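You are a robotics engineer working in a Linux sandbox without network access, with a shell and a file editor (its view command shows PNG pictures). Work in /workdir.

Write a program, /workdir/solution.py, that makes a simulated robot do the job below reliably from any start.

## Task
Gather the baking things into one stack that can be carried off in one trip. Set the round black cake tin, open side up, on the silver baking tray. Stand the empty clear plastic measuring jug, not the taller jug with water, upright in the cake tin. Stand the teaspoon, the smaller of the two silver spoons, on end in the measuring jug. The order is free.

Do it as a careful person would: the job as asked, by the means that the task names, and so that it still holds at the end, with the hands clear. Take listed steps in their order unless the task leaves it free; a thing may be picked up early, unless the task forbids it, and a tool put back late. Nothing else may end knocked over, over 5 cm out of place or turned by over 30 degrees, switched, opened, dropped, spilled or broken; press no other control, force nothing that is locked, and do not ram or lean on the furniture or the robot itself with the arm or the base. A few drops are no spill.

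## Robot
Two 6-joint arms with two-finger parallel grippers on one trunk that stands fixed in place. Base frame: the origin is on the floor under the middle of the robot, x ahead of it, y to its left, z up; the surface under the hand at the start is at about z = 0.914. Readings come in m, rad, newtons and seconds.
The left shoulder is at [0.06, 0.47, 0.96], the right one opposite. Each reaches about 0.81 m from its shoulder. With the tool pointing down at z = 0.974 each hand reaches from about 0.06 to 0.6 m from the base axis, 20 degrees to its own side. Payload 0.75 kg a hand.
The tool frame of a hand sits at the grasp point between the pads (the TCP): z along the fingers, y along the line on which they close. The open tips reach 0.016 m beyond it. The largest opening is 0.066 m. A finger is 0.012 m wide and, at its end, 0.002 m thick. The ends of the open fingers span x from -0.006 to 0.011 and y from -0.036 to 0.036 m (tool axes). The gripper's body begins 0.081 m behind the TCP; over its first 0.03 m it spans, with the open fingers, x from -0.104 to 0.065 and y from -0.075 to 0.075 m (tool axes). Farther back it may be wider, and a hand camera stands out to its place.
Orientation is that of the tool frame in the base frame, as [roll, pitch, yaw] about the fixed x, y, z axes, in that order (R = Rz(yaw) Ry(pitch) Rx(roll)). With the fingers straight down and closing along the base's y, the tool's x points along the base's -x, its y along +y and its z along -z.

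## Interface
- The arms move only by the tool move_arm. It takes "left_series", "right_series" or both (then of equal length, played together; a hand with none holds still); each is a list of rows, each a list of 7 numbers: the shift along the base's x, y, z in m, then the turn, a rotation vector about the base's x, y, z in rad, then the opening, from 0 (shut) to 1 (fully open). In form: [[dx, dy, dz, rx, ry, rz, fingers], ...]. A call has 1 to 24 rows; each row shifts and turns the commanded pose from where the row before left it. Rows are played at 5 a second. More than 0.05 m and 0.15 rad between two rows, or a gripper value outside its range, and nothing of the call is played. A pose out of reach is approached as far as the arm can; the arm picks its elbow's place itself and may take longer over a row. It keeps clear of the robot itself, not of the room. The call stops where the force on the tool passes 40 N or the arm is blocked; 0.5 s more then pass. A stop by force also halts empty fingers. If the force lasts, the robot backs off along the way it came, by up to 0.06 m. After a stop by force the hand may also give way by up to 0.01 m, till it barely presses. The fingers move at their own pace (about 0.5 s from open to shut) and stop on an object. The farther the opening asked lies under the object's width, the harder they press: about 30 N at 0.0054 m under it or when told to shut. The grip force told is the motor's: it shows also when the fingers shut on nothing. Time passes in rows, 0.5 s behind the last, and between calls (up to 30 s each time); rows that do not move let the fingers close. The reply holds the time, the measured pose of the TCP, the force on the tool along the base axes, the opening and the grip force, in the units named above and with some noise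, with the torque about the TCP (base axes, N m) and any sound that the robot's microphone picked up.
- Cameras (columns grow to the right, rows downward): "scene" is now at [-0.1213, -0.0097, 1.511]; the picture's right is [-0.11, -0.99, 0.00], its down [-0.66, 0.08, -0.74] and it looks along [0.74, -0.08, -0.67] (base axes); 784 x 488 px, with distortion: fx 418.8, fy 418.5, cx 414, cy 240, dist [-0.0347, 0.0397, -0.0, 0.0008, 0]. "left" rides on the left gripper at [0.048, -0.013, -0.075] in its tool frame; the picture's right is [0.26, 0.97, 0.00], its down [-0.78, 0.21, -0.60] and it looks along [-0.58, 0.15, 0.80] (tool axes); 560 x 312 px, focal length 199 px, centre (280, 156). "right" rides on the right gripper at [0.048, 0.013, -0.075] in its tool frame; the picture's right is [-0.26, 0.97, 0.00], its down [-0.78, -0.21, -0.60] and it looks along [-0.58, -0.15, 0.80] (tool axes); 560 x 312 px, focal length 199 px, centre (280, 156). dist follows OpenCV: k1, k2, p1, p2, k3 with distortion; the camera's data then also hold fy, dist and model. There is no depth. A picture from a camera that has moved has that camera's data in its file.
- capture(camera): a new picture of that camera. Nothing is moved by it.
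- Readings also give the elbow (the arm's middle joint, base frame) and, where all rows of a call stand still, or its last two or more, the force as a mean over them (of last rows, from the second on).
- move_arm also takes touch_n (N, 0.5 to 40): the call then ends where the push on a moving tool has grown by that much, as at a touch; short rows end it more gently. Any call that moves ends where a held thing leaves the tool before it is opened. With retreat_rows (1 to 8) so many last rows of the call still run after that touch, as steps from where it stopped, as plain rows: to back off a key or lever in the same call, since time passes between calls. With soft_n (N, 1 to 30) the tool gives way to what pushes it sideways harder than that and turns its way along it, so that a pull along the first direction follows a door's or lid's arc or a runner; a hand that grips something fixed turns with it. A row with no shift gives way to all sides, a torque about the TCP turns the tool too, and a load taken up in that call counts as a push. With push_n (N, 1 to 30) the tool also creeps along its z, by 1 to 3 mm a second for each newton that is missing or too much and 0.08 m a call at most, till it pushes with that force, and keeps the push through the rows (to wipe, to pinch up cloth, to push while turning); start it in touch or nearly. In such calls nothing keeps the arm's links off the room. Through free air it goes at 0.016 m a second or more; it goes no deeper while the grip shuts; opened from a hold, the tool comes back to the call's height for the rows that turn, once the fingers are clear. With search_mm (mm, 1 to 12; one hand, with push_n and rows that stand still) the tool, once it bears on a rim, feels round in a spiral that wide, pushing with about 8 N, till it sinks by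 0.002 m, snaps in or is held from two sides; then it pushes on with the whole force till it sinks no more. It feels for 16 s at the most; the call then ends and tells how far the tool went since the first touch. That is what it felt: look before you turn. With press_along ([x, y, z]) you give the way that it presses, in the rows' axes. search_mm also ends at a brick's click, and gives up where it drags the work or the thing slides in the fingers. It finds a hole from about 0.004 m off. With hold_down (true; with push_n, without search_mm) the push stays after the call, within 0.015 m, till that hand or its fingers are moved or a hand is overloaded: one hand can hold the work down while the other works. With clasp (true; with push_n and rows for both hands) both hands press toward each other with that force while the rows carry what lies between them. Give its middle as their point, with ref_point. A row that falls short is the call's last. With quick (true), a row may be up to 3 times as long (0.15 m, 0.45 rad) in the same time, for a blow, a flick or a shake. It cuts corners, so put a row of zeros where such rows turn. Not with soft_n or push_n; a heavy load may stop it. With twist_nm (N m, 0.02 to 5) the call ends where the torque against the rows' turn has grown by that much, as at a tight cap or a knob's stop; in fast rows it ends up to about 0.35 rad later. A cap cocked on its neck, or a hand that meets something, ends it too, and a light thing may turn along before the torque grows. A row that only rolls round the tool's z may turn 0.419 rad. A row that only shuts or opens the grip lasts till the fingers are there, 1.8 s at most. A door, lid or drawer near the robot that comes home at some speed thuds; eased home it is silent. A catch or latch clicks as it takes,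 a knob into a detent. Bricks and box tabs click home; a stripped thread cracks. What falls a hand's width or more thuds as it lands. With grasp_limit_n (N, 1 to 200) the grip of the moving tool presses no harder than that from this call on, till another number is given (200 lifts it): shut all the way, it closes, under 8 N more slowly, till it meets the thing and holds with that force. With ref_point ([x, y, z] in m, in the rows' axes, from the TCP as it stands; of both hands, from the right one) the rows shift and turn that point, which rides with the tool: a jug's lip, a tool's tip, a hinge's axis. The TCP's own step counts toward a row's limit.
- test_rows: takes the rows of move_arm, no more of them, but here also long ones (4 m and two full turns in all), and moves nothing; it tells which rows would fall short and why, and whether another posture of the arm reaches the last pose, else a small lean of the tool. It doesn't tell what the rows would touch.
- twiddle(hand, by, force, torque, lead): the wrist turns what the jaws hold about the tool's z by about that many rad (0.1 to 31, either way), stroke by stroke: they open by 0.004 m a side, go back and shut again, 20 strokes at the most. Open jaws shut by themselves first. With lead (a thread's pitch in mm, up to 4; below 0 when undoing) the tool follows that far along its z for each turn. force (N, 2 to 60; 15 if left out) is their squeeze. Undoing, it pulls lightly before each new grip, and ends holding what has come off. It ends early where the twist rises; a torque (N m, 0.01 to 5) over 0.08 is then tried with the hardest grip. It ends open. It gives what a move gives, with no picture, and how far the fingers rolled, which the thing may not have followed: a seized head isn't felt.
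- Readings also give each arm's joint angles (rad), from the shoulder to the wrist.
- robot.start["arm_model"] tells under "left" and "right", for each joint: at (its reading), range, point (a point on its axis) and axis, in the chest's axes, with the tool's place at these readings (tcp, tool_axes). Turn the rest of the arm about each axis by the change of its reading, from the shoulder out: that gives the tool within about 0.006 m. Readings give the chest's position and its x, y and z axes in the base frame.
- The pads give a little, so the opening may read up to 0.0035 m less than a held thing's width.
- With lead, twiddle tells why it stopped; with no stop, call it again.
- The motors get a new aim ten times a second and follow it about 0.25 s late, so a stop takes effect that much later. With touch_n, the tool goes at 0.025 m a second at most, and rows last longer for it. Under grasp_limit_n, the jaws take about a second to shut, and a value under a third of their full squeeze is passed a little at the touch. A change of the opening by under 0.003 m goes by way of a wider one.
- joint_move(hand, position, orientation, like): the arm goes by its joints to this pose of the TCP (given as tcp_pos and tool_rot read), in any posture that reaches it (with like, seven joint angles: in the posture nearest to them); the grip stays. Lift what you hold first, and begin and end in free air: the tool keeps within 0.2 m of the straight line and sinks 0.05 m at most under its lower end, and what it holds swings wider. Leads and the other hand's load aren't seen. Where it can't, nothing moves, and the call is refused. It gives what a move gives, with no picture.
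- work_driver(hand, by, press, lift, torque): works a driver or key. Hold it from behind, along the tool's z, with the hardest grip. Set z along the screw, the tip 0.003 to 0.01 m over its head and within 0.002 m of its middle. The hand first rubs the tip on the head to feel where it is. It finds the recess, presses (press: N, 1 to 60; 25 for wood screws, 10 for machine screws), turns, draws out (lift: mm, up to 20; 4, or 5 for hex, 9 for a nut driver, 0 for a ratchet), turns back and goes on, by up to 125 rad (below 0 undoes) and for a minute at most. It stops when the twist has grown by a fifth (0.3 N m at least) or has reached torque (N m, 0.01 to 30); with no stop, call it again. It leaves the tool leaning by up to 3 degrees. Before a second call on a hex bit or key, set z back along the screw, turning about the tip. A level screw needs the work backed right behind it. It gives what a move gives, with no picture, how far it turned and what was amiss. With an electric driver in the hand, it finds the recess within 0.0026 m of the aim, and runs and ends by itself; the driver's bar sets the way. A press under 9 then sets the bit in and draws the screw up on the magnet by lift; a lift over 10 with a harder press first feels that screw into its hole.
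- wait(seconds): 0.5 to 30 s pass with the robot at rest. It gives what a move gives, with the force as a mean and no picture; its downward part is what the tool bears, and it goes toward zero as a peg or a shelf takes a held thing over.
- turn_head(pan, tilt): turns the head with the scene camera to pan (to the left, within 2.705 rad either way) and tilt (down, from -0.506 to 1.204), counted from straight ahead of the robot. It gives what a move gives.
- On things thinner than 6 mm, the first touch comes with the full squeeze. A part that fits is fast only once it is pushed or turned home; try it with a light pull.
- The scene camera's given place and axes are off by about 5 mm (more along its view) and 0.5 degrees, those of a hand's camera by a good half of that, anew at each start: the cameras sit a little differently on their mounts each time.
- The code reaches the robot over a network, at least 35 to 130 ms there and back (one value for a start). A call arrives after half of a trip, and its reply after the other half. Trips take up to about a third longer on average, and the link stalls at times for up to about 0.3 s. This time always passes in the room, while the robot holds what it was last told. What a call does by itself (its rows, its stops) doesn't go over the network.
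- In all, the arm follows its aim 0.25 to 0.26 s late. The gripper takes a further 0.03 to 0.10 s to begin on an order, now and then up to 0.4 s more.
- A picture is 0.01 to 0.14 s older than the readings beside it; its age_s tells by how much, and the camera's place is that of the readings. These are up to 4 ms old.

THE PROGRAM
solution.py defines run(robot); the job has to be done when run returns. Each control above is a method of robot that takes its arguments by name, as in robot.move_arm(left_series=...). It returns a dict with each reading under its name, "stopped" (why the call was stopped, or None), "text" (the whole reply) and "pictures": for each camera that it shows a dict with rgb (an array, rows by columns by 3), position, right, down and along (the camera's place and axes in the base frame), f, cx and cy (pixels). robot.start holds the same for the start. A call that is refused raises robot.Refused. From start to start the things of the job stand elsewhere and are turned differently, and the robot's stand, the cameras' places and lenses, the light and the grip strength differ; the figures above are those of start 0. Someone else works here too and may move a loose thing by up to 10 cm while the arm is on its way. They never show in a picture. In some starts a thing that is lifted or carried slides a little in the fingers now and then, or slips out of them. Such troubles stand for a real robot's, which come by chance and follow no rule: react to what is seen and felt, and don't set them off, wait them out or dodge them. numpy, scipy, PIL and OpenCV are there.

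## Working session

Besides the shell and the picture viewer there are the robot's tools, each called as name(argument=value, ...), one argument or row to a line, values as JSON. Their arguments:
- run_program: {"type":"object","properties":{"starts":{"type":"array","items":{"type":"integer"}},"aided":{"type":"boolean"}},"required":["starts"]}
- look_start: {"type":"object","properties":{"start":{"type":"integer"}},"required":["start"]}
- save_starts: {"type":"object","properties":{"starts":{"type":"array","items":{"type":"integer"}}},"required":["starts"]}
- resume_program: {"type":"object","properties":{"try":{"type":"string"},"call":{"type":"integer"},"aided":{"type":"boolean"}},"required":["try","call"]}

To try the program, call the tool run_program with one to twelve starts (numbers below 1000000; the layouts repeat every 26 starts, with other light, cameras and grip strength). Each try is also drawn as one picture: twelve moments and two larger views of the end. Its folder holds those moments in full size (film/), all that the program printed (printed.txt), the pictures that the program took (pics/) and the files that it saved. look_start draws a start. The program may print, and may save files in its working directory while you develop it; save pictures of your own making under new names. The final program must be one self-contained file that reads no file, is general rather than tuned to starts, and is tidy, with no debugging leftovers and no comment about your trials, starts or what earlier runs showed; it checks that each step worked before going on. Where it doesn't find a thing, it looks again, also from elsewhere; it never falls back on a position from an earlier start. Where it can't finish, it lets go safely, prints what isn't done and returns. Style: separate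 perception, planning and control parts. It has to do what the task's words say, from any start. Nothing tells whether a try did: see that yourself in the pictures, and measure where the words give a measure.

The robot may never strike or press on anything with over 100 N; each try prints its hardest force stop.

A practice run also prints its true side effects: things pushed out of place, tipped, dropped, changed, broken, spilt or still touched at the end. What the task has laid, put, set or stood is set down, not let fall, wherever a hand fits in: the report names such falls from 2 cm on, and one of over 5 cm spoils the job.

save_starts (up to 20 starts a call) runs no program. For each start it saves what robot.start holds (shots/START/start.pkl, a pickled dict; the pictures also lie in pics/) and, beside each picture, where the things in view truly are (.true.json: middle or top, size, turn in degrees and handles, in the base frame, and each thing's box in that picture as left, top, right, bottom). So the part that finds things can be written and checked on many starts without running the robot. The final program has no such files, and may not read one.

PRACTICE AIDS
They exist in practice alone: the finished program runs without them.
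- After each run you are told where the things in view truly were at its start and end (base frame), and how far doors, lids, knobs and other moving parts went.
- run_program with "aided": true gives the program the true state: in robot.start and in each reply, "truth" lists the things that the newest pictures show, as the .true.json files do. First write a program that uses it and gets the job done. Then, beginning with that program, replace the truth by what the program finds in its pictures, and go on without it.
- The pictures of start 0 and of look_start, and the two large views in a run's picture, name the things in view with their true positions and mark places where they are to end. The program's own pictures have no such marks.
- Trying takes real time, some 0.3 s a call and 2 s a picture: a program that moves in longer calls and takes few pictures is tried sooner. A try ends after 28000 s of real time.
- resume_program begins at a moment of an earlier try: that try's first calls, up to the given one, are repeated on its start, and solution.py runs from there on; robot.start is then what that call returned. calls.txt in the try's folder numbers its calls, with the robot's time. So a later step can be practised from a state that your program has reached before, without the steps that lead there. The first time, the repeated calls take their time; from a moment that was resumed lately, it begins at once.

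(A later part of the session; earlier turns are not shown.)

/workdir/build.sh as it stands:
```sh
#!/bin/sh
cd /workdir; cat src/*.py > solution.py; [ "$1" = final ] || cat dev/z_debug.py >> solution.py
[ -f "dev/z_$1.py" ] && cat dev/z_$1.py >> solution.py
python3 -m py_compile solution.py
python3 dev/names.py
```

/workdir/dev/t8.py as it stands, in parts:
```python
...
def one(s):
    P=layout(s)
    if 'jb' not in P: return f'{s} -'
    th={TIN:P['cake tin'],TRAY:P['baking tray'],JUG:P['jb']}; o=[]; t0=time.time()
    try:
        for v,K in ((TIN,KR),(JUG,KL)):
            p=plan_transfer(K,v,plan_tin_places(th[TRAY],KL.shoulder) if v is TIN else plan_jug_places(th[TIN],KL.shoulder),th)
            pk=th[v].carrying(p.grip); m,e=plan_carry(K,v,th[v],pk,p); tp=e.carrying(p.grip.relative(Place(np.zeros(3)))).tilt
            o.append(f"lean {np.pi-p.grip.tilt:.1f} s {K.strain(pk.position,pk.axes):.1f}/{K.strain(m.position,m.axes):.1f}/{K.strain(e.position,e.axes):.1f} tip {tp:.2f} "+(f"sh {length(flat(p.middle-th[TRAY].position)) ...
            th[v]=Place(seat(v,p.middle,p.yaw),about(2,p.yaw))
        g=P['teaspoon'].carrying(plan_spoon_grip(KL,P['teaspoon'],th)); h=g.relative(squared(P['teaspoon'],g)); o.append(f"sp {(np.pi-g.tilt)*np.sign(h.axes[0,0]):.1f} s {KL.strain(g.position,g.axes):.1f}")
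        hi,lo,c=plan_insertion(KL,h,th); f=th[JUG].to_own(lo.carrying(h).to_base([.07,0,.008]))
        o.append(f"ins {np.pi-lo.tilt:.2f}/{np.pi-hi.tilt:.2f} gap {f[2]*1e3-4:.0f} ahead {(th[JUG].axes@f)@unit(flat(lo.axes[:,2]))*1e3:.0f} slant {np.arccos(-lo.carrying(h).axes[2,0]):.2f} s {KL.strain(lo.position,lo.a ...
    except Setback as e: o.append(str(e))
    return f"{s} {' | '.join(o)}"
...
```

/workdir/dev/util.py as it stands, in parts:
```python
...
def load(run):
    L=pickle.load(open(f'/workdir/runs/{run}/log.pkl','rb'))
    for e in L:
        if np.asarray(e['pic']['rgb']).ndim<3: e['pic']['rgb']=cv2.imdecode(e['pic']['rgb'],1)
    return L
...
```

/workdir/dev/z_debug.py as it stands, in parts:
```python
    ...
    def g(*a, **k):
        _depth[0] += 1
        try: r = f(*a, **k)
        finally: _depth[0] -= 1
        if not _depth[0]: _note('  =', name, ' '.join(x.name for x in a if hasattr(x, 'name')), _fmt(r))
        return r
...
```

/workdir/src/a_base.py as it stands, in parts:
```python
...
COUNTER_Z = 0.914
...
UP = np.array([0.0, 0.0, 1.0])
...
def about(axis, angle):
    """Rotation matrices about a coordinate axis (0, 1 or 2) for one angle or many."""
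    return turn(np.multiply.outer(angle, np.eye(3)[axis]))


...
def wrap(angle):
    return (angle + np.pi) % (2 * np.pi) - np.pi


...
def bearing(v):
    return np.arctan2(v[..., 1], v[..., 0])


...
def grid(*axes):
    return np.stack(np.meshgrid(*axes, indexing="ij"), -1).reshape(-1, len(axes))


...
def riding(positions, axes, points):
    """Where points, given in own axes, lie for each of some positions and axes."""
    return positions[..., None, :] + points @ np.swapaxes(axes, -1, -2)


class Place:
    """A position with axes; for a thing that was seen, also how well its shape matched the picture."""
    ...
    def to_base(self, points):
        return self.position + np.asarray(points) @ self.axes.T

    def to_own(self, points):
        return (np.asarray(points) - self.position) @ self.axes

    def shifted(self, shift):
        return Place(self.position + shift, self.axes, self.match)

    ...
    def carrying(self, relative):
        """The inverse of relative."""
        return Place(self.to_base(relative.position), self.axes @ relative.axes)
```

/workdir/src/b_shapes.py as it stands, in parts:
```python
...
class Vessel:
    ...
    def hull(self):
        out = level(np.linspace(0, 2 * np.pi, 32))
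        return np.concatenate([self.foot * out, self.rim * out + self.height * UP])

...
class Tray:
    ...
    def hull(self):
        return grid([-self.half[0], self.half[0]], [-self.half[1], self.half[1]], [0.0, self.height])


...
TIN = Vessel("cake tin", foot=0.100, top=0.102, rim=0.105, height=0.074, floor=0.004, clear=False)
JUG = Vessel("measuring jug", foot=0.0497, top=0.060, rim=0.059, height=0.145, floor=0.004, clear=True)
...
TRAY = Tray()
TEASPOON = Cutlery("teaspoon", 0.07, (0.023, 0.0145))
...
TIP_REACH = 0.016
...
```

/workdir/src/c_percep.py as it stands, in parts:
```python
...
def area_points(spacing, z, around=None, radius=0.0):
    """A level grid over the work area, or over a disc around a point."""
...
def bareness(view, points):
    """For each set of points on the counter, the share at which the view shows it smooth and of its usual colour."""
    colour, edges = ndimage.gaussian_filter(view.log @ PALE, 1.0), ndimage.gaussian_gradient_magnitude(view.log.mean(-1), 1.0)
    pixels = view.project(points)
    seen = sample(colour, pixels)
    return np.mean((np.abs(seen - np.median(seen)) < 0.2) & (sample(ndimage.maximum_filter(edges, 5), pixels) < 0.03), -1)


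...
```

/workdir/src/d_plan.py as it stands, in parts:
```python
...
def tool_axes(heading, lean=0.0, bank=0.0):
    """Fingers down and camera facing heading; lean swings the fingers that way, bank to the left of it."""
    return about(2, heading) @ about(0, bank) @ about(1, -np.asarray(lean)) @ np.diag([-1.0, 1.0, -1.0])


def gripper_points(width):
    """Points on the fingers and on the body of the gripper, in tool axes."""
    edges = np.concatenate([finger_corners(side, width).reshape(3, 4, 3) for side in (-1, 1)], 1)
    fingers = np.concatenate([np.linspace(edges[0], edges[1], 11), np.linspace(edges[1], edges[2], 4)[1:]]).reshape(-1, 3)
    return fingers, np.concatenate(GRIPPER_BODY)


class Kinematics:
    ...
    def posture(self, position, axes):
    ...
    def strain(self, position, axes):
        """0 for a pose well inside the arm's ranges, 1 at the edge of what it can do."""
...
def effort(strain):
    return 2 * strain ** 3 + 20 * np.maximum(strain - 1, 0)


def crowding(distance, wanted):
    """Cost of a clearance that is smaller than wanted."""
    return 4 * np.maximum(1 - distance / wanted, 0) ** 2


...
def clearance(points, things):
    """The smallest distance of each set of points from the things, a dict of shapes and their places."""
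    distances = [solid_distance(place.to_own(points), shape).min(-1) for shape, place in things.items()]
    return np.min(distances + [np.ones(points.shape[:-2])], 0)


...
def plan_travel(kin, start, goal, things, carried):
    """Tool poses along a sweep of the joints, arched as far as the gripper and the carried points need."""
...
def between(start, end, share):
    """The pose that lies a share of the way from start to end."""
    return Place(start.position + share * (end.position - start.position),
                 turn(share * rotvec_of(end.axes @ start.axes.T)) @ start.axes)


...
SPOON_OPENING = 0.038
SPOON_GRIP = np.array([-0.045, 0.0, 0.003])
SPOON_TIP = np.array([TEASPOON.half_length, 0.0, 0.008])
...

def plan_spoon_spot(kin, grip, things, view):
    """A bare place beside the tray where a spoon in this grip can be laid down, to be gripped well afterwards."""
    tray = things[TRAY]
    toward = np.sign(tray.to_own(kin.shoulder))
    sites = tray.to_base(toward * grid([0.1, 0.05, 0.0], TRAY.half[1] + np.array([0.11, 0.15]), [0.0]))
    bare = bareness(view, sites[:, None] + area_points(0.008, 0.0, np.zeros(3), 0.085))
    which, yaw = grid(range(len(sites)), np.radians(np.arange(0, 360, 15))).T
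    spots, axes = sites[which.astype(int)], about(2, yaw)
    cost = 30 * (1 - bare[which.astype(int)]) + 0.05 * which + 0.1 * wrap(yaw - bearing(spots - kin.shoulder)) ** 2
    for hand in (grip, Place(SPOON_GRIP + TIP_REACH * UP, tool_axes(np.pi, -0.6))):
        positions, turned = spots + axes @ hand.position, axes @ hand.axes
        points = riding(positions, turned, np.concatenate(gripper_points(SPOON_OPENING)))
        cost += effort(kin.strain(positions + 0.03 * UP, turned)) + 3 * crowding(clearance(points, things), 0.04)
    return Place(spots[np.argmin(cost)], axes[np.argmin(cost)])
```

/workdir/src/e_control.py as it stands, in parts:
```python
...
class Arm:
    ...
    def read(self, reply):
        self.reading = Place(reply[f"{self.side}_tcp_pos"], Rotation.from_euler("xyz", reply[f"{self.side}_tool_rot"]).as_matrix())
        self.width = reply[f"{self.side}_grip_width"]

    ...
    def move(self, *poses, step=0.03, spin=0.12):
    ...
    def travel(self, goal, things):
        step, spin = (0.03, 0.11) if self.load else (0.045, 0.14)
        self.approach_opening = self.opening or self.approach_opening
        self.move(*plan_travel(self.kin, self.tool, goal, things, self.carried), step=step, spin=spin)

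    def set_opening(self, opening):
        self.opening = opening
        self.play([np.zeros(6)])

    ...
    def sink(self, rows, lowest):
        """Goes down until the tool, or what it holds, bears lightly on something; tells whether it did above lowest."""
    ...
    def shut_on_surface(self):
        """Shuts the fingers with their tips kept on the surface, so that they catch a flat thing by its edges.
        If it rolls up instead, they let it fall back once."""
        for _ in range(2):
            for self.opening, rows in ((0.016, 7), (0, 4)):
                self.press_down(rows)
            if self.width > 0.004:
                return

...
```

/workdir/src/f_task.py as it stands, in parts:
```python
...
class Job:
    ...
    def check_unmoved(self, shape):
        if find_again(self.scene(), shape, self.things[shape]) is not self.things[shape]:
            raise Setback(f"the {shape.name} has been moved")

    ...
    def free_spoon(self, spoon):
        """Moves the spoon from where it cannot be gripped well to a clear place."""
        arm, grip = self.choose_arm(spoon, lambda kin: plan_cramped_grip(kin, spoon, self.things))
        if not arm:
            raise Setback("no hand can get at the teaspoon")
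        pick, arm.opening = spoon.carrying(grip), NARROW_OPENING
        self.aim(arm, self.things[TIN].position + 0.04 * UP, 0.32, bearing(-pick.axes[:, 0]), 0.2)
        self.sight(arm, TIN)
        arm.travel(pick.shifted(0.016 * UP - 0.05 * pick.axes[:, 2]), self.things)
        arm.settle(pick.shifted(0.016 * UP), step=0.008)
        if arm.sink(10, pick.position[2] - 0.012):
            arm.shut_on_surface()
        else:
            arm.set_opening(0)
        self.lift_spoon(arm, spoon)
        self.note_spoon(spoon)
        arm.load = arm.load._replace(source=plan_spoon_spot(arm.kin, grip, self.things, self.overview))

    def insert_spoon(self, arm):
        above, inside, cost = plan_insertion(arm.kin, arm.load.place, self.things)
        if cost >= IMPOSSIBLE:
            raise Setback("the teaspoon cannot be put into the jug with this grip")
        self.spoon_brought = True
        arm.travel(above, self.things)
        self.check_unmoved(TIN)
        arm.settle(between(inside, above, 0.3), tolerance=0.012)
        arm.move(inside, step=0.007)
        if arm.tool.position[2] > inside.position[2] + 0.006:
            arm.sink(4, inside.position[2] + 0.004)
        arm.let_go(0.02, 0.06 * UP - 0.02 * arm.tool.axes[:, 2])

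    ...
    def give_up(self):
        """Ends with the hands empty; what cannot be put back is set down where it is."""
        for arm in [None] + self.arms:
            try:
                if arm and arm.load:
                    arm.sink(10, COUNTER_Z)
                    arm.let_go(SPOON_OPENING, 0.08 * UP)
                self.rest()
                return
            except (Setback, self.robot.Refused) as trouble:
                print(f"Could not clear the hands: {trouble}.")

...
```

run_program(
  starts=[78,79,80,82,84],
  aided=true,
)

```text
start 78: the program ran to its end; ended at 320 s after 149 calls; force stops 0; side effects: none; picture: runs/023_start78/film.png
truly, at the start (base frame, m): cake tin middle [0.423, -0.349, 0.951], turned 146.0 degrees; baking tray middle [0.45, 0.0, 0.923], turned 0.0 degrees; measuring jug middle [0.587, 0.253, 0.986], turned 174.0 degrees; teaspoon middle [0.304, 0.337, 0.921], turned -96.0 degrees; measuring jug top [0.601, 0.252, 0.918], turned 174.0 degrees
truly, at the end (base frame, m): cake tin middle [0.442, 0.002, 0.955], turned 138.0 degrees; baking tray middle [0.45, -0.001, 0.923], turned 0.0 degrees; measuring jug middle [0.448, 0.008, 0.994], turned -149.0 degrees; teaspoon middle [0.47, -0.008, 0.99], turned 137.0 degrees; dinner plate middle [0.43, 0.645, 0.933], turned -73.0 degrees; dinner plate middle [0.43, 0.645, 0.926], turned -90.0 degrees
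Looking again: the cake tin has been moved.
Looking again: forced drop.
Looking again: forced drop.
The stack is complete.

start 79: the program ran to its end; ended at 263 s after 131 calls; force stops 0; side effects: none; picture: runs/023_start79/film.png
truly, at the start (base frame, m): cake tin middle [0.547, -0.231, 0.951], turned 123.0 degrees; baking tray middle [0.496, 0.077, 0.923], turned -179.0 degrees; measuring jug middle [0.481, 0.349, 0.986], turned -24.0 degrees; teaspoon middle [0.292, 0.365, 0.921], turned 28.0 degrees; measuring jug top [0.468, 0.355, 0.918], turned -24.0 degrees
truly, at the end (base frame, m): cake tin middle [0.447, 0.077, 0.955], turned 126.0 degrees; baking tray middle [0.496, 0.077, 0.923], turned -179.0 degrees; measuring jug middle [0.439, 0.078, 0.994], turned -18.0 degrees; teaspoon middle [0.414, 0.216, 0.93], turned 169.0 degrees; measuring jug top [0.426, 0.083, 0.926], turned -18.0 degrees; dinner plate middle [0.43, 0.745, 0.933], turned -73.0 degrees; dinner plate middle [0.43, 0.745, 0.926], turned -90.0 degrees
Looking again: the measuring jug has been moved.
Looking again: forced drop.
Looking again: the teaspoon was not gripped.
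Looking again: the teaspoon was not gripped.
Looking again: the teaspoon was not gripped.
Looking again: the teaspoon was not gripped.
Not done: the teaspoon in the measuring jug.

start 80: the program ran to its end; ended at 346 s after 174 calls; force stops 0; side effects: teaspoon was dropped, not set down; picture: runs/023_start80/film.png
truly, at the start (base frame, m): cake tin middle [0.413, -0.307, 0.951], turned -86.0 degrees; baking tray middle [0.477, 0.056, 0.923], turned 5.0 degrees; measuring jug middle [0.556, 0.367, 0.986], turned -75.0 degrees; teaspoon middle [0.377, 0.424, 0.921], turned 143.0 degrees; measuring jug top [0.552, 0.381, 0.918], turned -75.0 degrees
truly, at the end (base frame, m): cake tin middle [0.444, 0.057, 0.955], turned -106.0 degrees; baking tray middle [0.477, 0.056, 0.923], turned 5.0 degrees; measuring jug middle [0.449, 0.066, 0.994], turned -95.0 degrees; teaspoon middle [0.544, 0.131, 0.925], turned 135.0 degrees; measuring jug top [0.45, 0.08, 0.926], turned -95.0 degrees; dinner plate middle [0.43, 0.745, 0.933], turned -73.0 degrees; dinner plate middle [0.43, 0.745, 0.926], turned -90.0 degrees
Looking again: the cake tin slid in the fingers.
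Looking again: the cake tin slid in the fingers.
Looking again: forced drop.
Looking again: the teaspoon could not be found.
Looking again: the teaspoon could not be found.
Looking again: the teaspoon could not be found.
Not done: the teaspoon in the measuring jug.

start 82: the program ran to its end; ended at 388 s after 192 calls; force stops 1, the hardest at 40 N; side effects: none; picture: runs/023_start82/film.png
truly, at the start (base frame, m): cake tin middle [0.437, -0.299, 0.951], turned -148.0 degrees; baking tray middle [0.479, 0.065, 0.923], turned 177.0 degrees; measuring jug middle [0.652, 0.338, 0.986], turned 18.0 degrees; teaspoon middle [0.366, 0.328, 0.921], turned -44.0 degrees; measuring jug top [0.638, 0.333, 0.918], turned 18.0 degrees
truly, at the end (base frame, m): cake tin middle [0.436, 0.066, 0.955], turned -160.0 degrees; baking tray middle [0.482, 0.059, 0.923], turned 177.0 degrees; measuring jug middle [0.437, 0.069, 0.994], turned 28.0 degrees; teaspoon middle [0.435, 0.036, 0.991], turned 73.0 degrees; measuring jug top [0.424, 0.062, 0.926], turned 28.0 degrees; dinner plate middle [0.43, 0.695, 0.933], turned -73.0 degrees; dinner plate middle [0.43, 0.695, 0.926], turned -90.0 degrees
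Looking again: the measuring jug slid in the fingers.
Looking again: forced drop.
Looking again: forced drop.
Looking again: stopped in row 1 (left hand): the force on the tool passed its limit at 40 N (the readings are from after the stop); the commanded pose is now the measured one.
Not done: the teaspoon in the measuring jug.

start 84: the program ran to its end; ended at 342 s after 160 calls; force stops 0; side effects: none; picture: runs/023_start84/film.png
truly, at the start (base frame, m): cake tin middle [0.533, -0.281, 0.951], turned 159.0 degrees; baking tray middle [0.5, 0.05, 0.923], turned 0.0 degrees; measuring jug middle [0.602, 0.267, 0.986], turned -179.0 degrees; teaspoon middle [0.338, 0.225, 0.921], turned -3.0 degrees; measuring jug top [0.617, 0.267, 0.918], turned -179.0 degrees
truly, at the end (base frame, m): cake tin middle [0.464, 0.049, 0.955], turned 148.0 degrees; baking tray middle [0.5, 0.047, 0.923], turned 1.0 degrees; measuring jug middle [0.473, 0.051, 0.994], turned -167.0 degrees; teaspoon middle [0.351, 0.193, 0.922], turned -8.0 degrees; measuring jug top [0.487, 0.054, 0.926], turned -167.0 degrees; dinner plate middle [0.48, 0.695, 0.933], turned -73.0 degrees; dinner plate middle [0.48, 0.695, 0.926], turned -90.0 degrees
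Looking again: the cake tin was not gripped.
Looking again: forced drop.
Looking again: the teaspoon was not gripped.
Looking again: the teaspoon could not be found.
Looking again: the teaspoon could not be found.
Looking again: the teaspoon could not be found.
Not done: the teaspoon in the measuring jug.
```

```bash
cd /workdir && f(){ sed -n '/FORCED/,$p' runs/023_start$1/out.txt | cut -c1-170 | grep -v "find_vessel\|find_tray\|find_jug\|travel/move [^s]*$\|viewpoints\|rise/move [^s]*$" | sed 's/off [-0-9,]* //' | head -$2; echo; }; f 79 48; f 80 14; f 84 32
```

```text
FORCED DROP 0.134 40
74 134.8 l _drop/set_opening 337,166,1208 Fz 0.1 w 11.6  heard:thud jug[439,78,994 y-18 t0 f922] spoon[412,211,947 y170 t61 f918]
75 135.8 l _drop/set_opening 337,167,1208 Fz 0.6 w 0.0  spoon[419,213,930 y165 t11 f910]
SETBACK forced drop
76 136.8 l let_go/set_opening 337,166,1208 Fz 4.3 w 38.1  
79 PIC 24 scene next_step/survey/scene 
  = spoon_evidence  0.100
  = find_teaspoon  <339,235,914 y-7 t0 m0.61>
  = find_fallen_teaspoon  <416,206,941 y153 t25 m0.69>
  = plan_spoon_grip  None
  = plan_spoon_grip  None
  = plan_cramped_grip  <-38,-9,18 y-29 t161 m0.00>
81 PIC 25 left sight/hand_view/look 
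  = find_from_hand cake tin <447,73,920 y-0 t1 m0.85>
83 158.9 l settle/move 439,202,1000 Fz 6.5 w 30.1  
84 160.1 l settle/move 439,200,988 Fz 5.1 w 30.1  
85 162.6 l sink/press_down 440,199,970 Fz 6.4 w 30.1  
86 164.0 l sink/press_down 440,199,962 Fz 7.0 w 30.1  
87 165.4 l sink/press_down 440,199,957 Fz 6.8 w 30.1  
88 166.4 l free_spoon/set_opening 439,199,955 Fz 7.2 w 0.1  
SETBACK the teaspoon was not gripped
89 168.2 l let_go/set_opening 439,199,955 Fz -0.1 w 30.2  
90 170.2 l rise/move 427,218,1010 Fz -9.7 w 30.2  spoon[415,215,930 y168 t15 f908]
93 PIC 26 scene next_step/survey/scene 
  = find_teaspoon  <338,236,914 y-10 t0 m0.57>
  = find_fallen_teaspoon  <408,205,947 y153 t32 m0.76>
  = plan_spoon_grip  None
  = plan_spoon_grip  None
  = plan_cramped_grip  <-26,-5,18 y-28 t161 m0.00>
95 PIC 27 left sight/hand_view/look 
  = find_from_hand cake tin <446,73,920 y-0 t1 m0.86>
97 189.3 l settle/move 416,204,1007 Fz 6.0 w 30.3  
98 190.5 l settle/move 417,202,993 Fz 4.5 w 30.3  
99 193.1 l sink/press_down 417,201,974 Fz 7.9 w 30.3  
100 194.5 l sink/press_down 417,201,969 Fz 7.3 w 30.3  
101 195.9 l sink/press_down 417,201,964 Fz 6.7 w 30.3  
102 196.8 l free_spoon/set_opening 417,202,962 Fz 5.6 w 0.1  
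SETBACK the teaspoon was not gripped
104 PIC 28 scene next_step/survey/scene 
  = find_teaspoon  <339,235,914 y-10 t0 m0.57>
  = find_fallen_teaspoon  <408,205,947 y153 t32 m0.76>
  = plan_spoon_grip  None
  = plan_spoon_grip  None
  = plan_cramped_grip  <-26,-5,18 y-28 t161 m0.00>
106 PIC 29 left sight/hand_view/look 
  = find_from_hand cake tin <446,73,920 y-0 t1 m0.85>
108 216.0 l settle/move 417,205,1007 Fz 7.9 w 29.5  
109 217.2 l settle/move 417,204,988 Fz -2.8 w 29.5  

FORCED DROP 0.15 41
113 179.3 l _drop/set_opening 472,197,1216 Fz -4.5 w 12.3  heard:thud spoon[543,130,925 y135 t3 f917]
114 180.0 l _drop/set_opening 472,196,1217 Fz 10.2 w 0.0  spoon[544,131,925 y135 t5 f917]
SETBACK forced drop
115 181.0 l let_go/set_opening 472,196,1217 Fz 5.8 w 38.0  
118 PIC 33 scene next_step/survey/scene 
  = spoon_evidence  0.075
  = find_teaspoon  <139,450,914 y-95 t0 m0.51>
  = find_fallen_teaspoon  <382,471,916 y-159 t0 m0.25>
  = find_teaspoon  <136,429,914 y-94 t0 m0.55>
  = find_teaspoon  <141,-30,914 y94 t0 m0.00>
  = find_teaspoon  <140,454,914 y94 t0 m0.50>
  = find_teaspoon  <742,155,914 y147 t0 m0.49>
  = find_teaspoon  <679,201,914 y-63 t0 m0.52>

FORCED DROP 0.172 11
81 141.5 l _drop/set_opening 312,188,1033 Fz -9.3 w 12.2  spoon[354,204,922 y-7 t168 f910]
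82 142.5 l _drop/set_opening 313,188,1034 Fz -9.4 w 0.0  spoon[354,201,922 y-5 t176 f911]
SETBACK forced drop
83 143.5 l let_go/set_opening 313,188,1035 Fz -3.5 w 38.0  
87 PIC 24 scene next_step/survey/scene 
  = spoon_evidence  0.075
  = find_teaspoon  <262,218,914 y-20 t0 m0.52>
  = find_fallen_teaspoon  <400,191,926 y166 t10 m0.64>
  = plan_spoon_grip  None
  = plan_spoon_grip  None
  = plan_cramped_grip  <6,-7,19 y-33 t164 m0.00>
89 PIC 25 left sight/hand_view/look 
  = find_from_hand cake tin <463,52,917 y0 t1 m0.86>
91 166.6 l settle/move 396,203,968 Fz 6.7 w 30.1  
92 167.8 l settle/move 395,202,954 Fz -1.4 w 30.1  
93 168.8 l settle/move 396,200,955 Fz -4.5 w 30.1  
94 171.3 l sink/press_down 399,198,949 Fz 6.7 w 30.0  
95 172.8 l sink/press_down 400,198,949 Fz 15.2 w 30.0  jug[473,53,994 y-168 t0 f922]
96 174.9 l shut_on_surface/press_down 400,198,946 Fz 6.8 w 16.2  jb[487,56,926]
97 176.5 l shut_on_surface/press_down 401,197,945 Fz 14.6 w 0.0  spoon[355,200,922 y-5 t176 f911]
98 178.7 l shut_on_surface/press_down 402,198,945 Fz 6.1 w 15.8  spoon[350,197,922 y-6 t176 f911]
99 180.2 l shut_on_surface/press_down 402,197,944 Fz 16.7 w 0.3  spoon[356,200,922 y-6 t176 f911]
SETBACK the teaspoon was not gripped
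100 181.6 l let_go/set_opening 403,199,945 Fz -1.0 w 29.8  tin[464,49,955 y148 t0 f918] tray[500,47,923 y1 t0 f914] jug[473,51,994 y-167 t0 f922] spoon[351,19
104 PIC 26 scene next_step/survey/scene 
  = find_teaspoon  <255,209,914 y-16 t0 m0.54>
  = find_fallen_teaspoon  <384,219,916 y-157 t0 m0.56>
  = find_teaspoon  <258,214,914 y-24 t0 m0.54>
  = find_teaspoon  <331,195,914 y-17 t0 m0.48>
  = find_teaspoon  <257,218,914 y-25 t0 m0.57>
  = find_teaspoon  <738,82,914 y126 t0 m0.53>
```

```bash
cd /workdir && cat dev/pv.py; OMP_NUM_THREADS=1 python3 -m dev.pv 023_start79:24:.42,.18,.93:4 023_start80:33:.52,.11,.93:4 023_start84:24:.38,.17,.93:4 023_start79:25:.42,.18,.93:2.5 023_start80:38:.52,.11,.93:2.5 023_start84:25:.38,.17,.93:2.5
```

```text
"""usage: run:idx[:x,y,z[:zoom]] ..."""
from dev.util import *
G=source(); ims=[]; C={}
for a in sys.argv[1:]:
    f=a.split(':'); L=C.setdefault(f[0],None) or load(f[0]); C[f[0]]=L; e=L[int(f[1])]; im=e['pic']['rgb']
    if len(f)>2:
        v=G['View'](e['pic']); k=float(f[3]) if len(f)>3 else 1.5
        im=crop(im,v.project(np.array(eval(f[2]))),int(560/k),int(312/k))
    ims.append(lab(cv2.resize(im,(560,312),interpolation=cv2.INTER_CUBIC),f'{f[0]} {f[1]}'))
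sheet(ims,min(3,len(ims)))
```

View /workdir/dev/v.png

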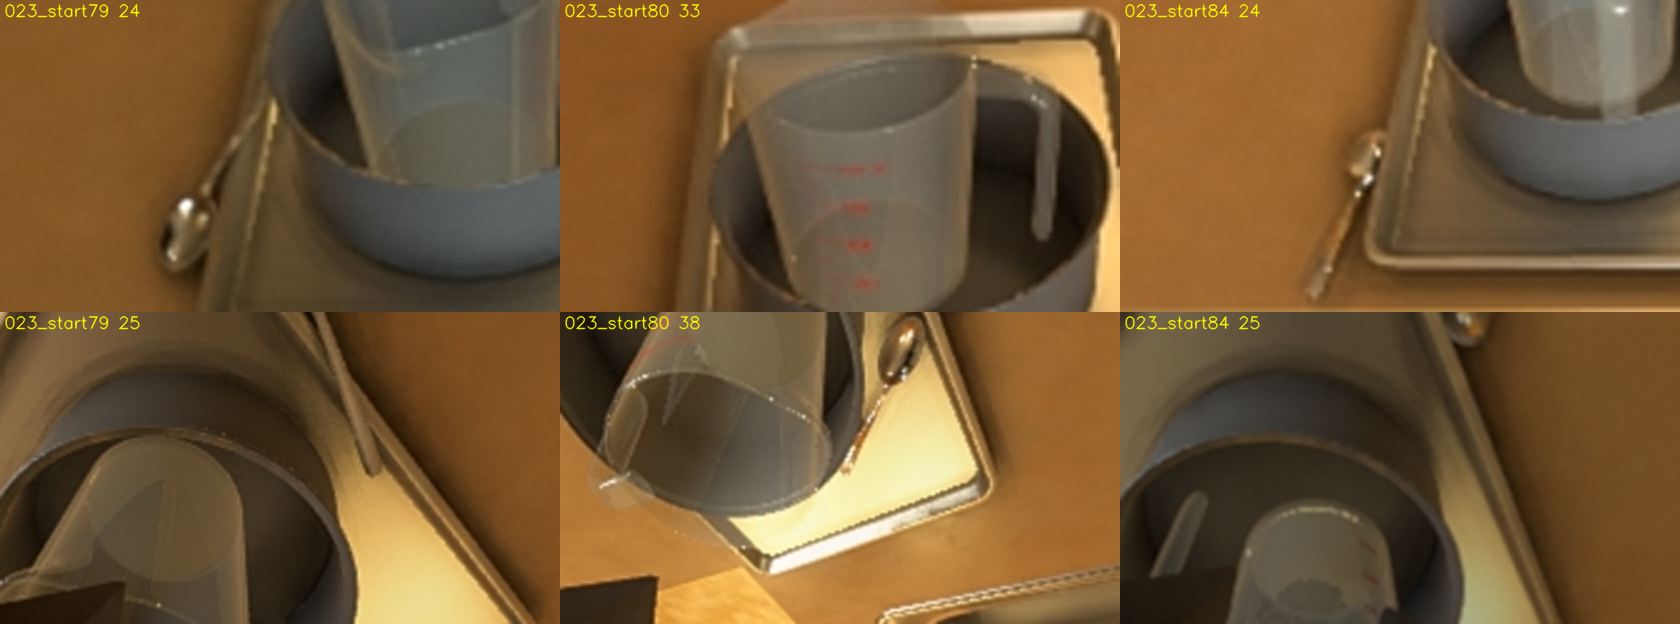

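```bash
cd /workdir && f(){ sed -n '/FORCED/,$p' runs/023_start$1/out.txt | cut -c1-150 | grep "FORCED\|SETBACK\|_drop\|fallen\|find_teaspoon  \|evidence\|force\|sight" | sed 's/off [-0-9,]* //' | head -$2; echo; }; f 78 30; f 82 30; grep -B7 "SETBACK the cake tin was not gripped" runs/023_start84/out.txt | cut -c1-160;  grep -B4 "SETBACK stopped" runs/023_start82/out.txt | cut -c1-200
```

```text
FORCED DROP 0.125 48
72 136.8 l _drop/set_opening 460,142,1225 Fz -7.1 w 12.1  heard:thud spoon[557,156,924 y159 t175 f911]
73 137.8 l _drop/set_opening 460,142,1225 Fz -9.5 w 0.0  spoon[557,156,924 y160 t175 f911]
SETBACK forced drop
  = spoon_evidence  0.000
  = find_teaspoon  <546,164,914 y167 t0 m0.86>
79 PIC 25 left sight/hand_view/look 
  = find_teaspoon  <340,258,914 y-102 t0 m0.77>
  = find_fallen_teaspoon  <336,250,916 y-103 t0 m0.73>
100 PIC 27 left sight/hand_view/look 
  = find_teaspoon  <350,247,914 y-92 t0 m0.77>
113 236.7 l _drop/move 446,145,1207 Fz -6.1 w 7.2  spoon[435,125,1162 y-133 t99 f1094]
FORCED DROP 0.12 41
114 237.9 l _drop/set_opening 446,145,1208 Fz -10.7 w 12.2  heard:thud spoon[478,207,921 y-109 t18 f910]
115 238.9 l _drop/set_opening 446,144,1208 Fz -4.2 w 0.2  
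120 PIC 31 left sight/hand_view/look 
123 PIC 32 right sight/hand_view/look 
SETBACK forced drop
  = spoon_evidence  0.000
  = find_teaspoon  <476,214,914 y-111 t0 m0.77>
  = find_fallen_teaspoon  <475,213,916 y-112 t0 m0.77>
127 PIC 34 left sight/hand_view/look 
  = find_teaspoon  <485,201,914 y-107 t0 m0.82>
  = spoon_evidence  1.000
  = find_teaspoon  <224,-112,914 y95 t0 m0.21>

FORCED DROP 0.147 28
89 155.1 l _drop/set_opening 403,257,1161 Fz -10.4 w 11.7  heard:thud spoon[396,215,930 y-118 t7 f915]
90 156.1 l _drop/set_opening 403,257,1162 Fz -3.0 w 0.1  spoon[396,215,930 y-117 t8 f914]
SETBACK forced drop
  = spoon_evidence  0.200
  = find_teaspoon  <133,433,914 y-94 t0 m0.47>
  = find_fallen_teaspoon  <393,225,929 y-111 t13 m0.81>
96 PIC 29 left sight/hand_view/look 
  = find_teaspoon  <377,353,914 y-1 t0 m0.93>
118 PIC 31 left sight/hand_view/look 
  = find_teaspoon  <379,335,914 y-1 t0 m0.86>
131 254.8 l _drop/move 404,148,1229 Fz -14.1 w 7.8  spoon[436,176,1177 y55 t71 f1113]
FORCED DROP 0.094 44
132 255.8 l _drop/set_opening 404,148,1230 Fz -11.5 w 11.3  heard:thud spoon[417,282,921 y53 t13 f911]
133 256.8 l _drop/set_opening 404,148,1230 Fz -12.3 w 0.0  
138 PIC 35 left sight/hand_view/look 
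141 PIC 36 right sight/hand_view/look 
SETBACK forced drop
  = spoon_evidence  0.000
  = find_teaspoon  <417,290,914 y55 t0 m0.89>
145 PIC 38 left sight/hand_view/look 
  = find_teaspoon  <418,267,914 y55 t0 m0.89>
158 316.5 l shut_on_surface/press_down 369,226,926 Fz 0.3 w 0.0 row 1 (left hand): the force on the tool passed its limit at 40 N (the readi
SETBACK stopped in row 1 (left hand): the force on the tool passed its limit at 40 N (the readings are from after the stop); the commanded pose is now
  = find_teaspoon  <438,279,914 y10 t0 m0.91>
165 PIC 43 left sight/hand_view/look 
  = find_teaspoon  <435,257,914 y8 t0 m0.83>

6 PIC 1 right sight/hand_view/look 
  = find_from_hand cake tin <535,-297,918 y-0 t3 m0.90>
7 14.3 r travel/move 540,-387,1046 off -2,1,3 Fz 7.2 w 66.0  
8 PIC 2 scene pinch/check_unmoved/scene 
  = find_again cake tin <529,-281,914 y0 t0 m0.97>
9 16.6 r settle/move 553,-387,961 off -3,-1,2 Fz 6.5 w 66.0  tin[480,-202,951 y158 t0 f914]
10 17.8 r pinch/set_opening 553,-388,958 off -2,-1,0 Fz 4.8 w 0.1  
SETBACK the cake tin was not gripped
155 311.8 l shut_on_surface/press_down 369,225,926 off -1,1,-120 Fz 9.3 w 15.3  
156 313.4 l shut_on_surface/press_down 369,225,926 off 0,1,-121 Fz 9.5 w 0.0  spoon[437,259,921 y16 t18 f910]
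157 315.6 l shut_on_surface/press_down 369,228,926 off 0,4,-121 Fz 10.6 w 14.4  spoon[436,265,921 y10 t18 f910]
158 316.5 l shut_on_surface/press_down 369,226,926 off 0,0,0 Fz 0.3 w 0.0 row 1 (left hand): the force on the tool passed its limit at 40 N (the readings are from after the stop) 
SETBACK stopped in row 1 (left hand): the force on the tool passed its limit at 40 N (the readings are from after the stop); the commanded pose is now the measured one
```

```bash
cd /workdir && OMP_NUM_THREADS=1 python3 -m dev.pv 023_start78:31 023_start78:32 023_start78:25 023_start82:35 023_start82:36 023_start82:29
```

```text
(no output)
```

View /workdir/dev/v.png

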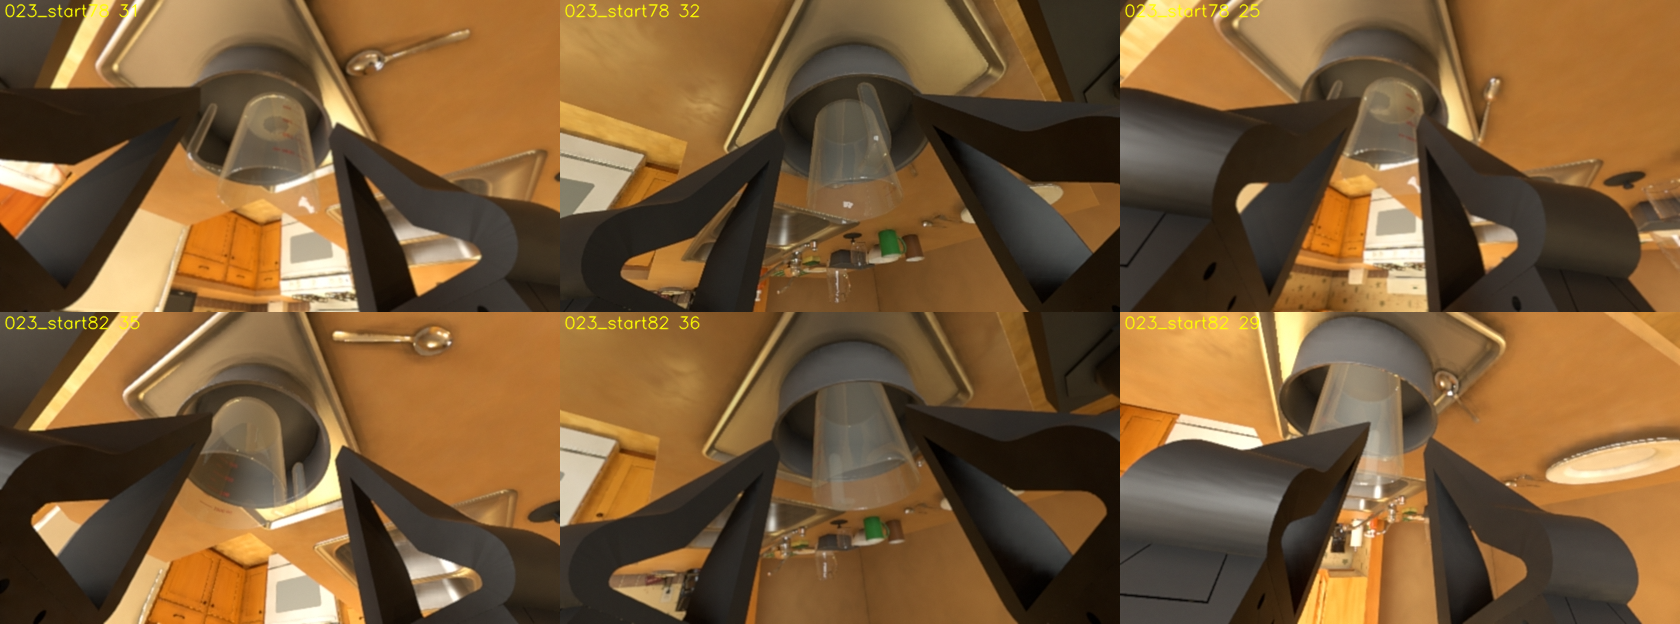

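```bash
cd /workdir && python3 - <<'EOF'
from dev.ed import *
sub('e_control.py','            if self.width > 0.004:\n','            if self.width > 0.004 or not self.holding:\n')
between('d_plan.py','def plan_spoon_spot',None,'''def plan_bare_spot(kin, tray, view):
    """A point on the bare counter beside the tray, on the arm's side."""
    sites = tray.to_base(np.sign(tray.to_own(kin.shoulder)) * grid([0.06, 0.03, 0.09, 0.0], TRAY.half[1] + np.array([0.15, 0.12]), [0.0]))
    bare = bareness(view, sites[:, None] + area_points(0.008, 0.0, np.zeros(3), 0.085))
    return sites[np.argmax(bare - 0.002 * np.arange(len(sites)))]


def plan_laying(kin, grip, spot, things):
    """How to lay a spoon in this grip down on the spot, so that it can be gripped well afterwards."""
    yaw = np.radians(np.arange(0, 360, 15))
    axes, cost = about(2, yaw), 0.1 * wrap(yaw - bearing(spot - kin.shoulder)) ** 2
    for hand in (grip, Place(SPOON_GRIP + TIP_REACH * UP, tool_axes(np.pi, -0.6))):
        positions, turned = spot + axes @ hand.position, axes @ hand.axes
        points = riding(positions, turned, np.concatenate(gripper_points(SPOON_OPENING)))
        cost += effort(kin.strain(positions + 0.03 * UP, turned)) + 3 * crowding(clearance(points, things), 0.04)
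    return Place(spot, axes[np.argmin(cost)])


def plan_turning_up(kin, held, above, spot):
    """Tool poses that hold the spoon as it goes into the jug, but over the spot: low, then high enough to cross the stack."""
    tip = above.carrying(held).to_base(SPOON_TIP)
    swing = about(2, bearing(spot - kin.shoulder) - bearing(tip - kin.shoulder))
    low = Place(spot + 0.045 * UP + swing @ (above.position - tip), swing @ above.axes)
    return low, low.shifted((above.position - low.position) * UP)
''')
sub('f_task.py','''        arm.load = arm.load._replace(source=plan_spoon_spot(arm.kin, grip, self.things, self.overview))
''','''        spot = plan_bare_spot(arm.kin, self.things[TRAY], self.before_spoon[0])
        arm.load = arm.load._replace(source=plan_laying(arm.kin, grip, spot, self.things))
''')
sub('f_task.py','''        self.spoon_brought = True
        arm.travel(above, self.things)
        self.check_unmoved(TIN)
''','''        spot = plan_bare_spot(arm.kin, self.things[TRAY], self.before_spoon[0])
        low, high = plan_turning_up(arm.kin, arm.load.place, above, spot)
        arm.travel(low, self.things)
        self.check_unmoved(TIN)
        self.spoon_brought = True
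        arm.move(high, above, step=0.04)
''')
sub('f_task.py','''        if arm.sink(10, pick.position[2] - 0.012):
            arm.shut_on_surface()
        else:
            arm.set_opening(0)
''','''        arm.sink(10, COUNTER_Z)
        arm.shut_on_surface()
''')
sub('/workdir/dev/z_debug.py','plan_spoon_spot','plan_bare_spot plan_laying plan_turning_up')
s=open('dev/t8.py').read()
s=s.replace("    except Setback","""        spot=th[TRAY].to_base(np.sign(th[TRAY].to_own(KL.shoulder))*[.06,.285,0]); a,b=plan_turning_up(KL,h,hi,spot); car=h.to_base(TEASPOON.hull())
        path=plan_travel(KL,g.shifted(.045*UP),a,th,car); L=[between(a,b,x) for x in np.linspace(0,1,9)]+[between(b,hi,x) for x in np.linspace(0,1,9)]
        sp=np.array([p.carrying(h).position for p in path])
        o.append(f"UP s {KL.strain(a.position,a.axes):.1f} max {max(KL.strain(p.position,p.axes) for p in L):.1f} room {min(clearance(p.to_base(np.concatenate([*gripper_points(.01),car])),th) for p in L)*1e3:.0f} xmin {sp[:,0].min():.2f} zmax {sp[:,2].max()-.914:.2f} ymin {th[TRAY].wall if 0 else np.abs(th[TRAY].to_own(sp)[:,1]).min()-.135:.2f} post {KL.posture(a.position,a.axes).round(1)} {KL.posture(b.position,b.axes).round(1)}")
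    except Setback""")
open('dev/t8.py','w').write(s)
EOF
./build.sh; OMP_NUM_THREADS=1 python3 -m dev.t8 | sed 's/ lean.*| UP / /'
```

```text
undefined set() unused {'sys'}
0 s 0.4 max 0.6 room 40 xmin 0.30 zmax 0.18 ymin 0.15 post [-0.5  1.9 -0.2 -0.   0.3  0. ] [-0.5  1.9  0.3 -0.   0.8 -0. ]
1 s 0.0 max 0.5 room 39 xmin 0.29 zmax 0.17 ymin 0.14 post [-0.3  1.7 -0.2 -0.   0.6  0. ] [-0.3  1.7  0.3 -0.   1.1  0. ]
2 s 0.0 max 0.5 room 39 xmin 0.38 zmax 0.18 ymin 0.14 post [-0.4  1.9 -0.1 -0.   0.5 -0. ] [-0.4  1.8  0.3 -0.   1.  -0. ]
3 s 0.5 max 0.5 room 40 xmin 0.45 zmax 0.17 ymin 0.15 post [-0.3  1.8 -0.2  0.   0.3 -0. ] [-0.3  1.8  0.3 -0.   0.8 -0. ]
4 s 0.0 max 0.4 room 39 xmin 0.37 zmax 0.15 ymin 0.12 post [-0.3  1.7 -0.2 -0.   0.5  0. ] [-0.3  1.7  0.3 -0.   1.   0. ]
5 s 0.2 max 0.4 room 39 xmin 0.33 zmax 0.18 ymin 0.14 post [-0.3  1.8 -0.2 -0.   0.4 -0. ] [-0.3  1.7  0.3 -0.   0.9 -0. ]
6 s 0.2 max 0.6 room 40 xmin 0.34 zmax 0.15 ymin 0.04 post [-0.3  1.8 -0.2  0.   0.4 -0. ] [-0.3  1.8  0.3 -0.   0.9 -0. ]
7 s 0.1 max 0.6 room 40 xmin 0.33 zmax 0.19 ymin 0.15 post [-0.4  1.7 -0.2  0.   0.4 -0. ] [-0.4  1.6  0.3  0.   0.9 -0. ]
8 s 0.5 max 0.5 room 40 xmin 0.39 zmax 0.16 ymin 0.13 post [-0.3  1.6 -0.3 -0.   0.3  0. ] [-0.3  1.7  0.2 -0.   0.8  0. ]
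9 s 0.2 max 0.5 room 40 xmin 0.36 zmax 0.17 ymin 0.15 post [-0.3  1.8 -0.2 -0.   0.4  0. ] [-0.3  1.8  0.3 -0.   0.9  0. ]
10 s 0.0 max 0.5 room 38 xmin 0.34 zmax 0.16 ymin 0.14 post [-0.3  2.  -0.   0.   0.8 -0. ] [-0.3  1.9  0.4  0.   1.2 -0. ]
11 s 0.2 max 0.4 room 40 xmin 0.31 zmax 0.16 ymin 0.10 post [-0.3  1.8 -0.2 -0.   0.4  0. ] [-0.3  1.8  0.3 -0.   0.9  0. ]
12 s 0.0 max 0.5 room 38 xmin 0.34 zmax 0.15 ymin 0.10 post [-0.4  1.8 -0.2  0.6  0.6  2.4] [-0.4  1.7  0.3  0.3  1.   2.7]
13 s 0.4 max 0.5 room 40 xmin 0.35 zmax 0.16 ymin 0.15 post [-0.6  1.9 -0.2  0.   0.3 -0. ] [-0.6  1.9  0.3  0.   0.8 -0. ]
14 s 0.4 max 0.6 room 40 xmin 0.39 zmax 0.15 ymin 0.15 post [-0.4  1.8 -0.2 -0.   0.3  0. ] [-0.4  1.7  0.3 -0.   0.8  0. ]
15 s 0.0 max 0.6 room 40 xmin 0.32 zmax 0.16 ymin 0.15 post [-0.5  2.  -0.1 -0.   0.5  0. ] [-0.5  1.9  0.3 -0.   0.9  0. ]
16 s 0.0 max 0.5 room 40 xmin 0.33 zmax 0.15 ymin 0.14 post [-0.3  1.7 -0.2 -0.   0.5  0. ] [-0.3  1.7  0.3 -0.   1.  -0. ]
17 -
18 s 0.1 max 0.5 room 40 xmin 0.31 zmax 0.15 ymin 0.07 post [-0.5  1.9 -0.2  0.   0.4 -0. ] [-0.5  1.8  0.3  0.   0.9 -0. ]
19 s 0.2 max 0.5 room 40 xmin 0.32 zmax 0.19 ymin 0.15 post [-0.3  1.8 -0.2  0.   0.4 -0. ] [-0.3  1.8  0.3  0.   0.9 -0. ]
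20 s 0.3 max 0.5 room 40 xmin 0.34 zmax 0.15 ymin 0.15 post [-0.6  1.9 -0.2  0.   0.4 -0. ] [-0.6  1.9  0.3  0.   0.8 -0. ]
21 s 1.4 max 1.4 room 39 xmin 0.43 zmax 0.16 ymin 0.07 post [-0.6  1.7 -0.4 -0.   0.   0. ] [-0.6  1.8  0.2 -0.   0.6  0. ]
22 s 2.2 max 2.2 room 39 xmin 0.42 zmax 0.44 ymin 0.15 post [-0.5  1.5 -0.4  3.1  0.  -3.1] [-0.5  1.6  0.1  0.   0.5 -0. ]
23 s 0.4 max 0.6 room 40 xmin 0.37 zmax 0.17 ymin 0.15 post [-0.5  1.9 -0.2 -0.   0.3  0. ] [-0.5  1.9  0.3 -0.   0.8  0. ]
24 s 0.9 max 0.9 room 39 xmin 0.32 zmax 0.20 ymin 0.15 post [-0.6  1.7 -0.3  0.   0.2  0. ] [-0.6  1.7  0.2  0.   0.7 -0. ]
25 -
```

```bash
cd /workdir && python3 - <<'EOF'
from dev.ed import *
between('d_plan.py','def plan_turning_up',None,'''def plan_turning_up(kin, held, inside, spot):
    """Tool poses that hold the spoon as it goes into the jug, but over the spot: low, then high enough to cross the stack."""
    tip = inside.carrying(held).to_base(SPOON_TIP)
    swing = about(2, bearing(spot - kin.shoulder) - bearing(tip - kin.shoulder))
    return [Place(spot + height * UP + swing @ (inside.position - tip), swing @ inside.axes) for height in (0.045, JUG.height + 0.05)]
''')
sub('d_plan.py','[0.06, 0.03, 0.09, 0.0]','[0.03, 0.06, 0.0, 0.09]')
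sub('f_task.py','arm.load.place, above, spot)','arm.load.place, inside, spot)')
sub('/workdir/dev/t8.py','[.06,.285,0]); a,b=plan_turning_up(KL,h,hi,spot)','[.03,.285,0]); a,b=plan_turning_up(KL,h,lo,spot)')
EOF
./build.sh; OMP_NUM_THREADS=1 python3 -m dev.t8 | sed 's/ lean.*| UP / /' | awk 'NR%4==1||NR>20'
```

```text
undefined set() unused {'sys'}
0 s 0.0 max 0.6 room 40 xmin 0.30 zmax 0.18 ymin 0.14 post [-0.5  1.6 -0.1 -0.   0.7 -0. ] [-0.5  1.6  0.4 -0.   1.2 -0. ]
4 s 0.0 max 0.4 room 39 xmin 0.37 zmax 0.15 ymin 0.11 post [-0.3  1.5 -0.1  0.   0.7 -0. ] [-0.3  1.4  0.4  0.   1.3 -0. ]
8 s 0.0 max 0.5 room 40 xmin 0.39 zmax 0.15 ymin 0.13 post [-0.3  1.4 -0.1  0.   0.7  0. ] [-0.3  1.3  0.4  0.   1.2  0. ]
12 s 0.0 max 0.5 room 38 xmin 0.34 zmax 0.15 ymin 0.09 post [-0.3  1.6 -0.2  0.4  0.7  2.5] [-0.3  1.6  0.3  0.3  1.1  2.8]
16 s 0.0 max 0.5 room 39 xmin 0.33 zmax 0.15 ymin 0.14 post [-0.3  1.5 -0.1  0.   0.7 -0. ] [-0.3  1.4  0.4  0.   1.3 -0. ]
20 s 0.0 max 0.5 room 40 xmin 0.34 zmax 0.16 ymin 0.14 post [-0.6  1.7 -0.1  0.   0.7 -0. ] [-0.6  1.6  0.4  0.   1.2 -0. ]
21 s 0.0 max 0.5 room 39 xmin 0.45 zmax 0.16 ymin 0.07 post [-0.5  1.4 -0.2 -0.   0.5  0. ] [-0.5  1.4  0.3 -0.   1.   0. ]
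22 s 0.0 max 0.6 room 39 xmin 0.42 zmax 0.18 ymin 0.14 post [-0.5  1.3 -0.1  0.   0.6 -0. ] [-0.5  1.2  0.4  0.   1.1 -0. ]
23 s 0.0 max 0.6 room 40 xmin 0.37 zmax 0.18 ymin 0.14 post [-0.5  1.6 -0.1 -0.   0.7  0. ] [-0.5  1.6  0.4 -0.   1.2  0. ]
24 s 0.0 max 0.5 room 39 xmin 0.32 zmax 0.18 ymin 0.14 post [-0.5  1.4 -0.1  0.   0.7 -0. ] [-0.5  1.3  0.4  0.   1.2 -0. ]
25 -
```

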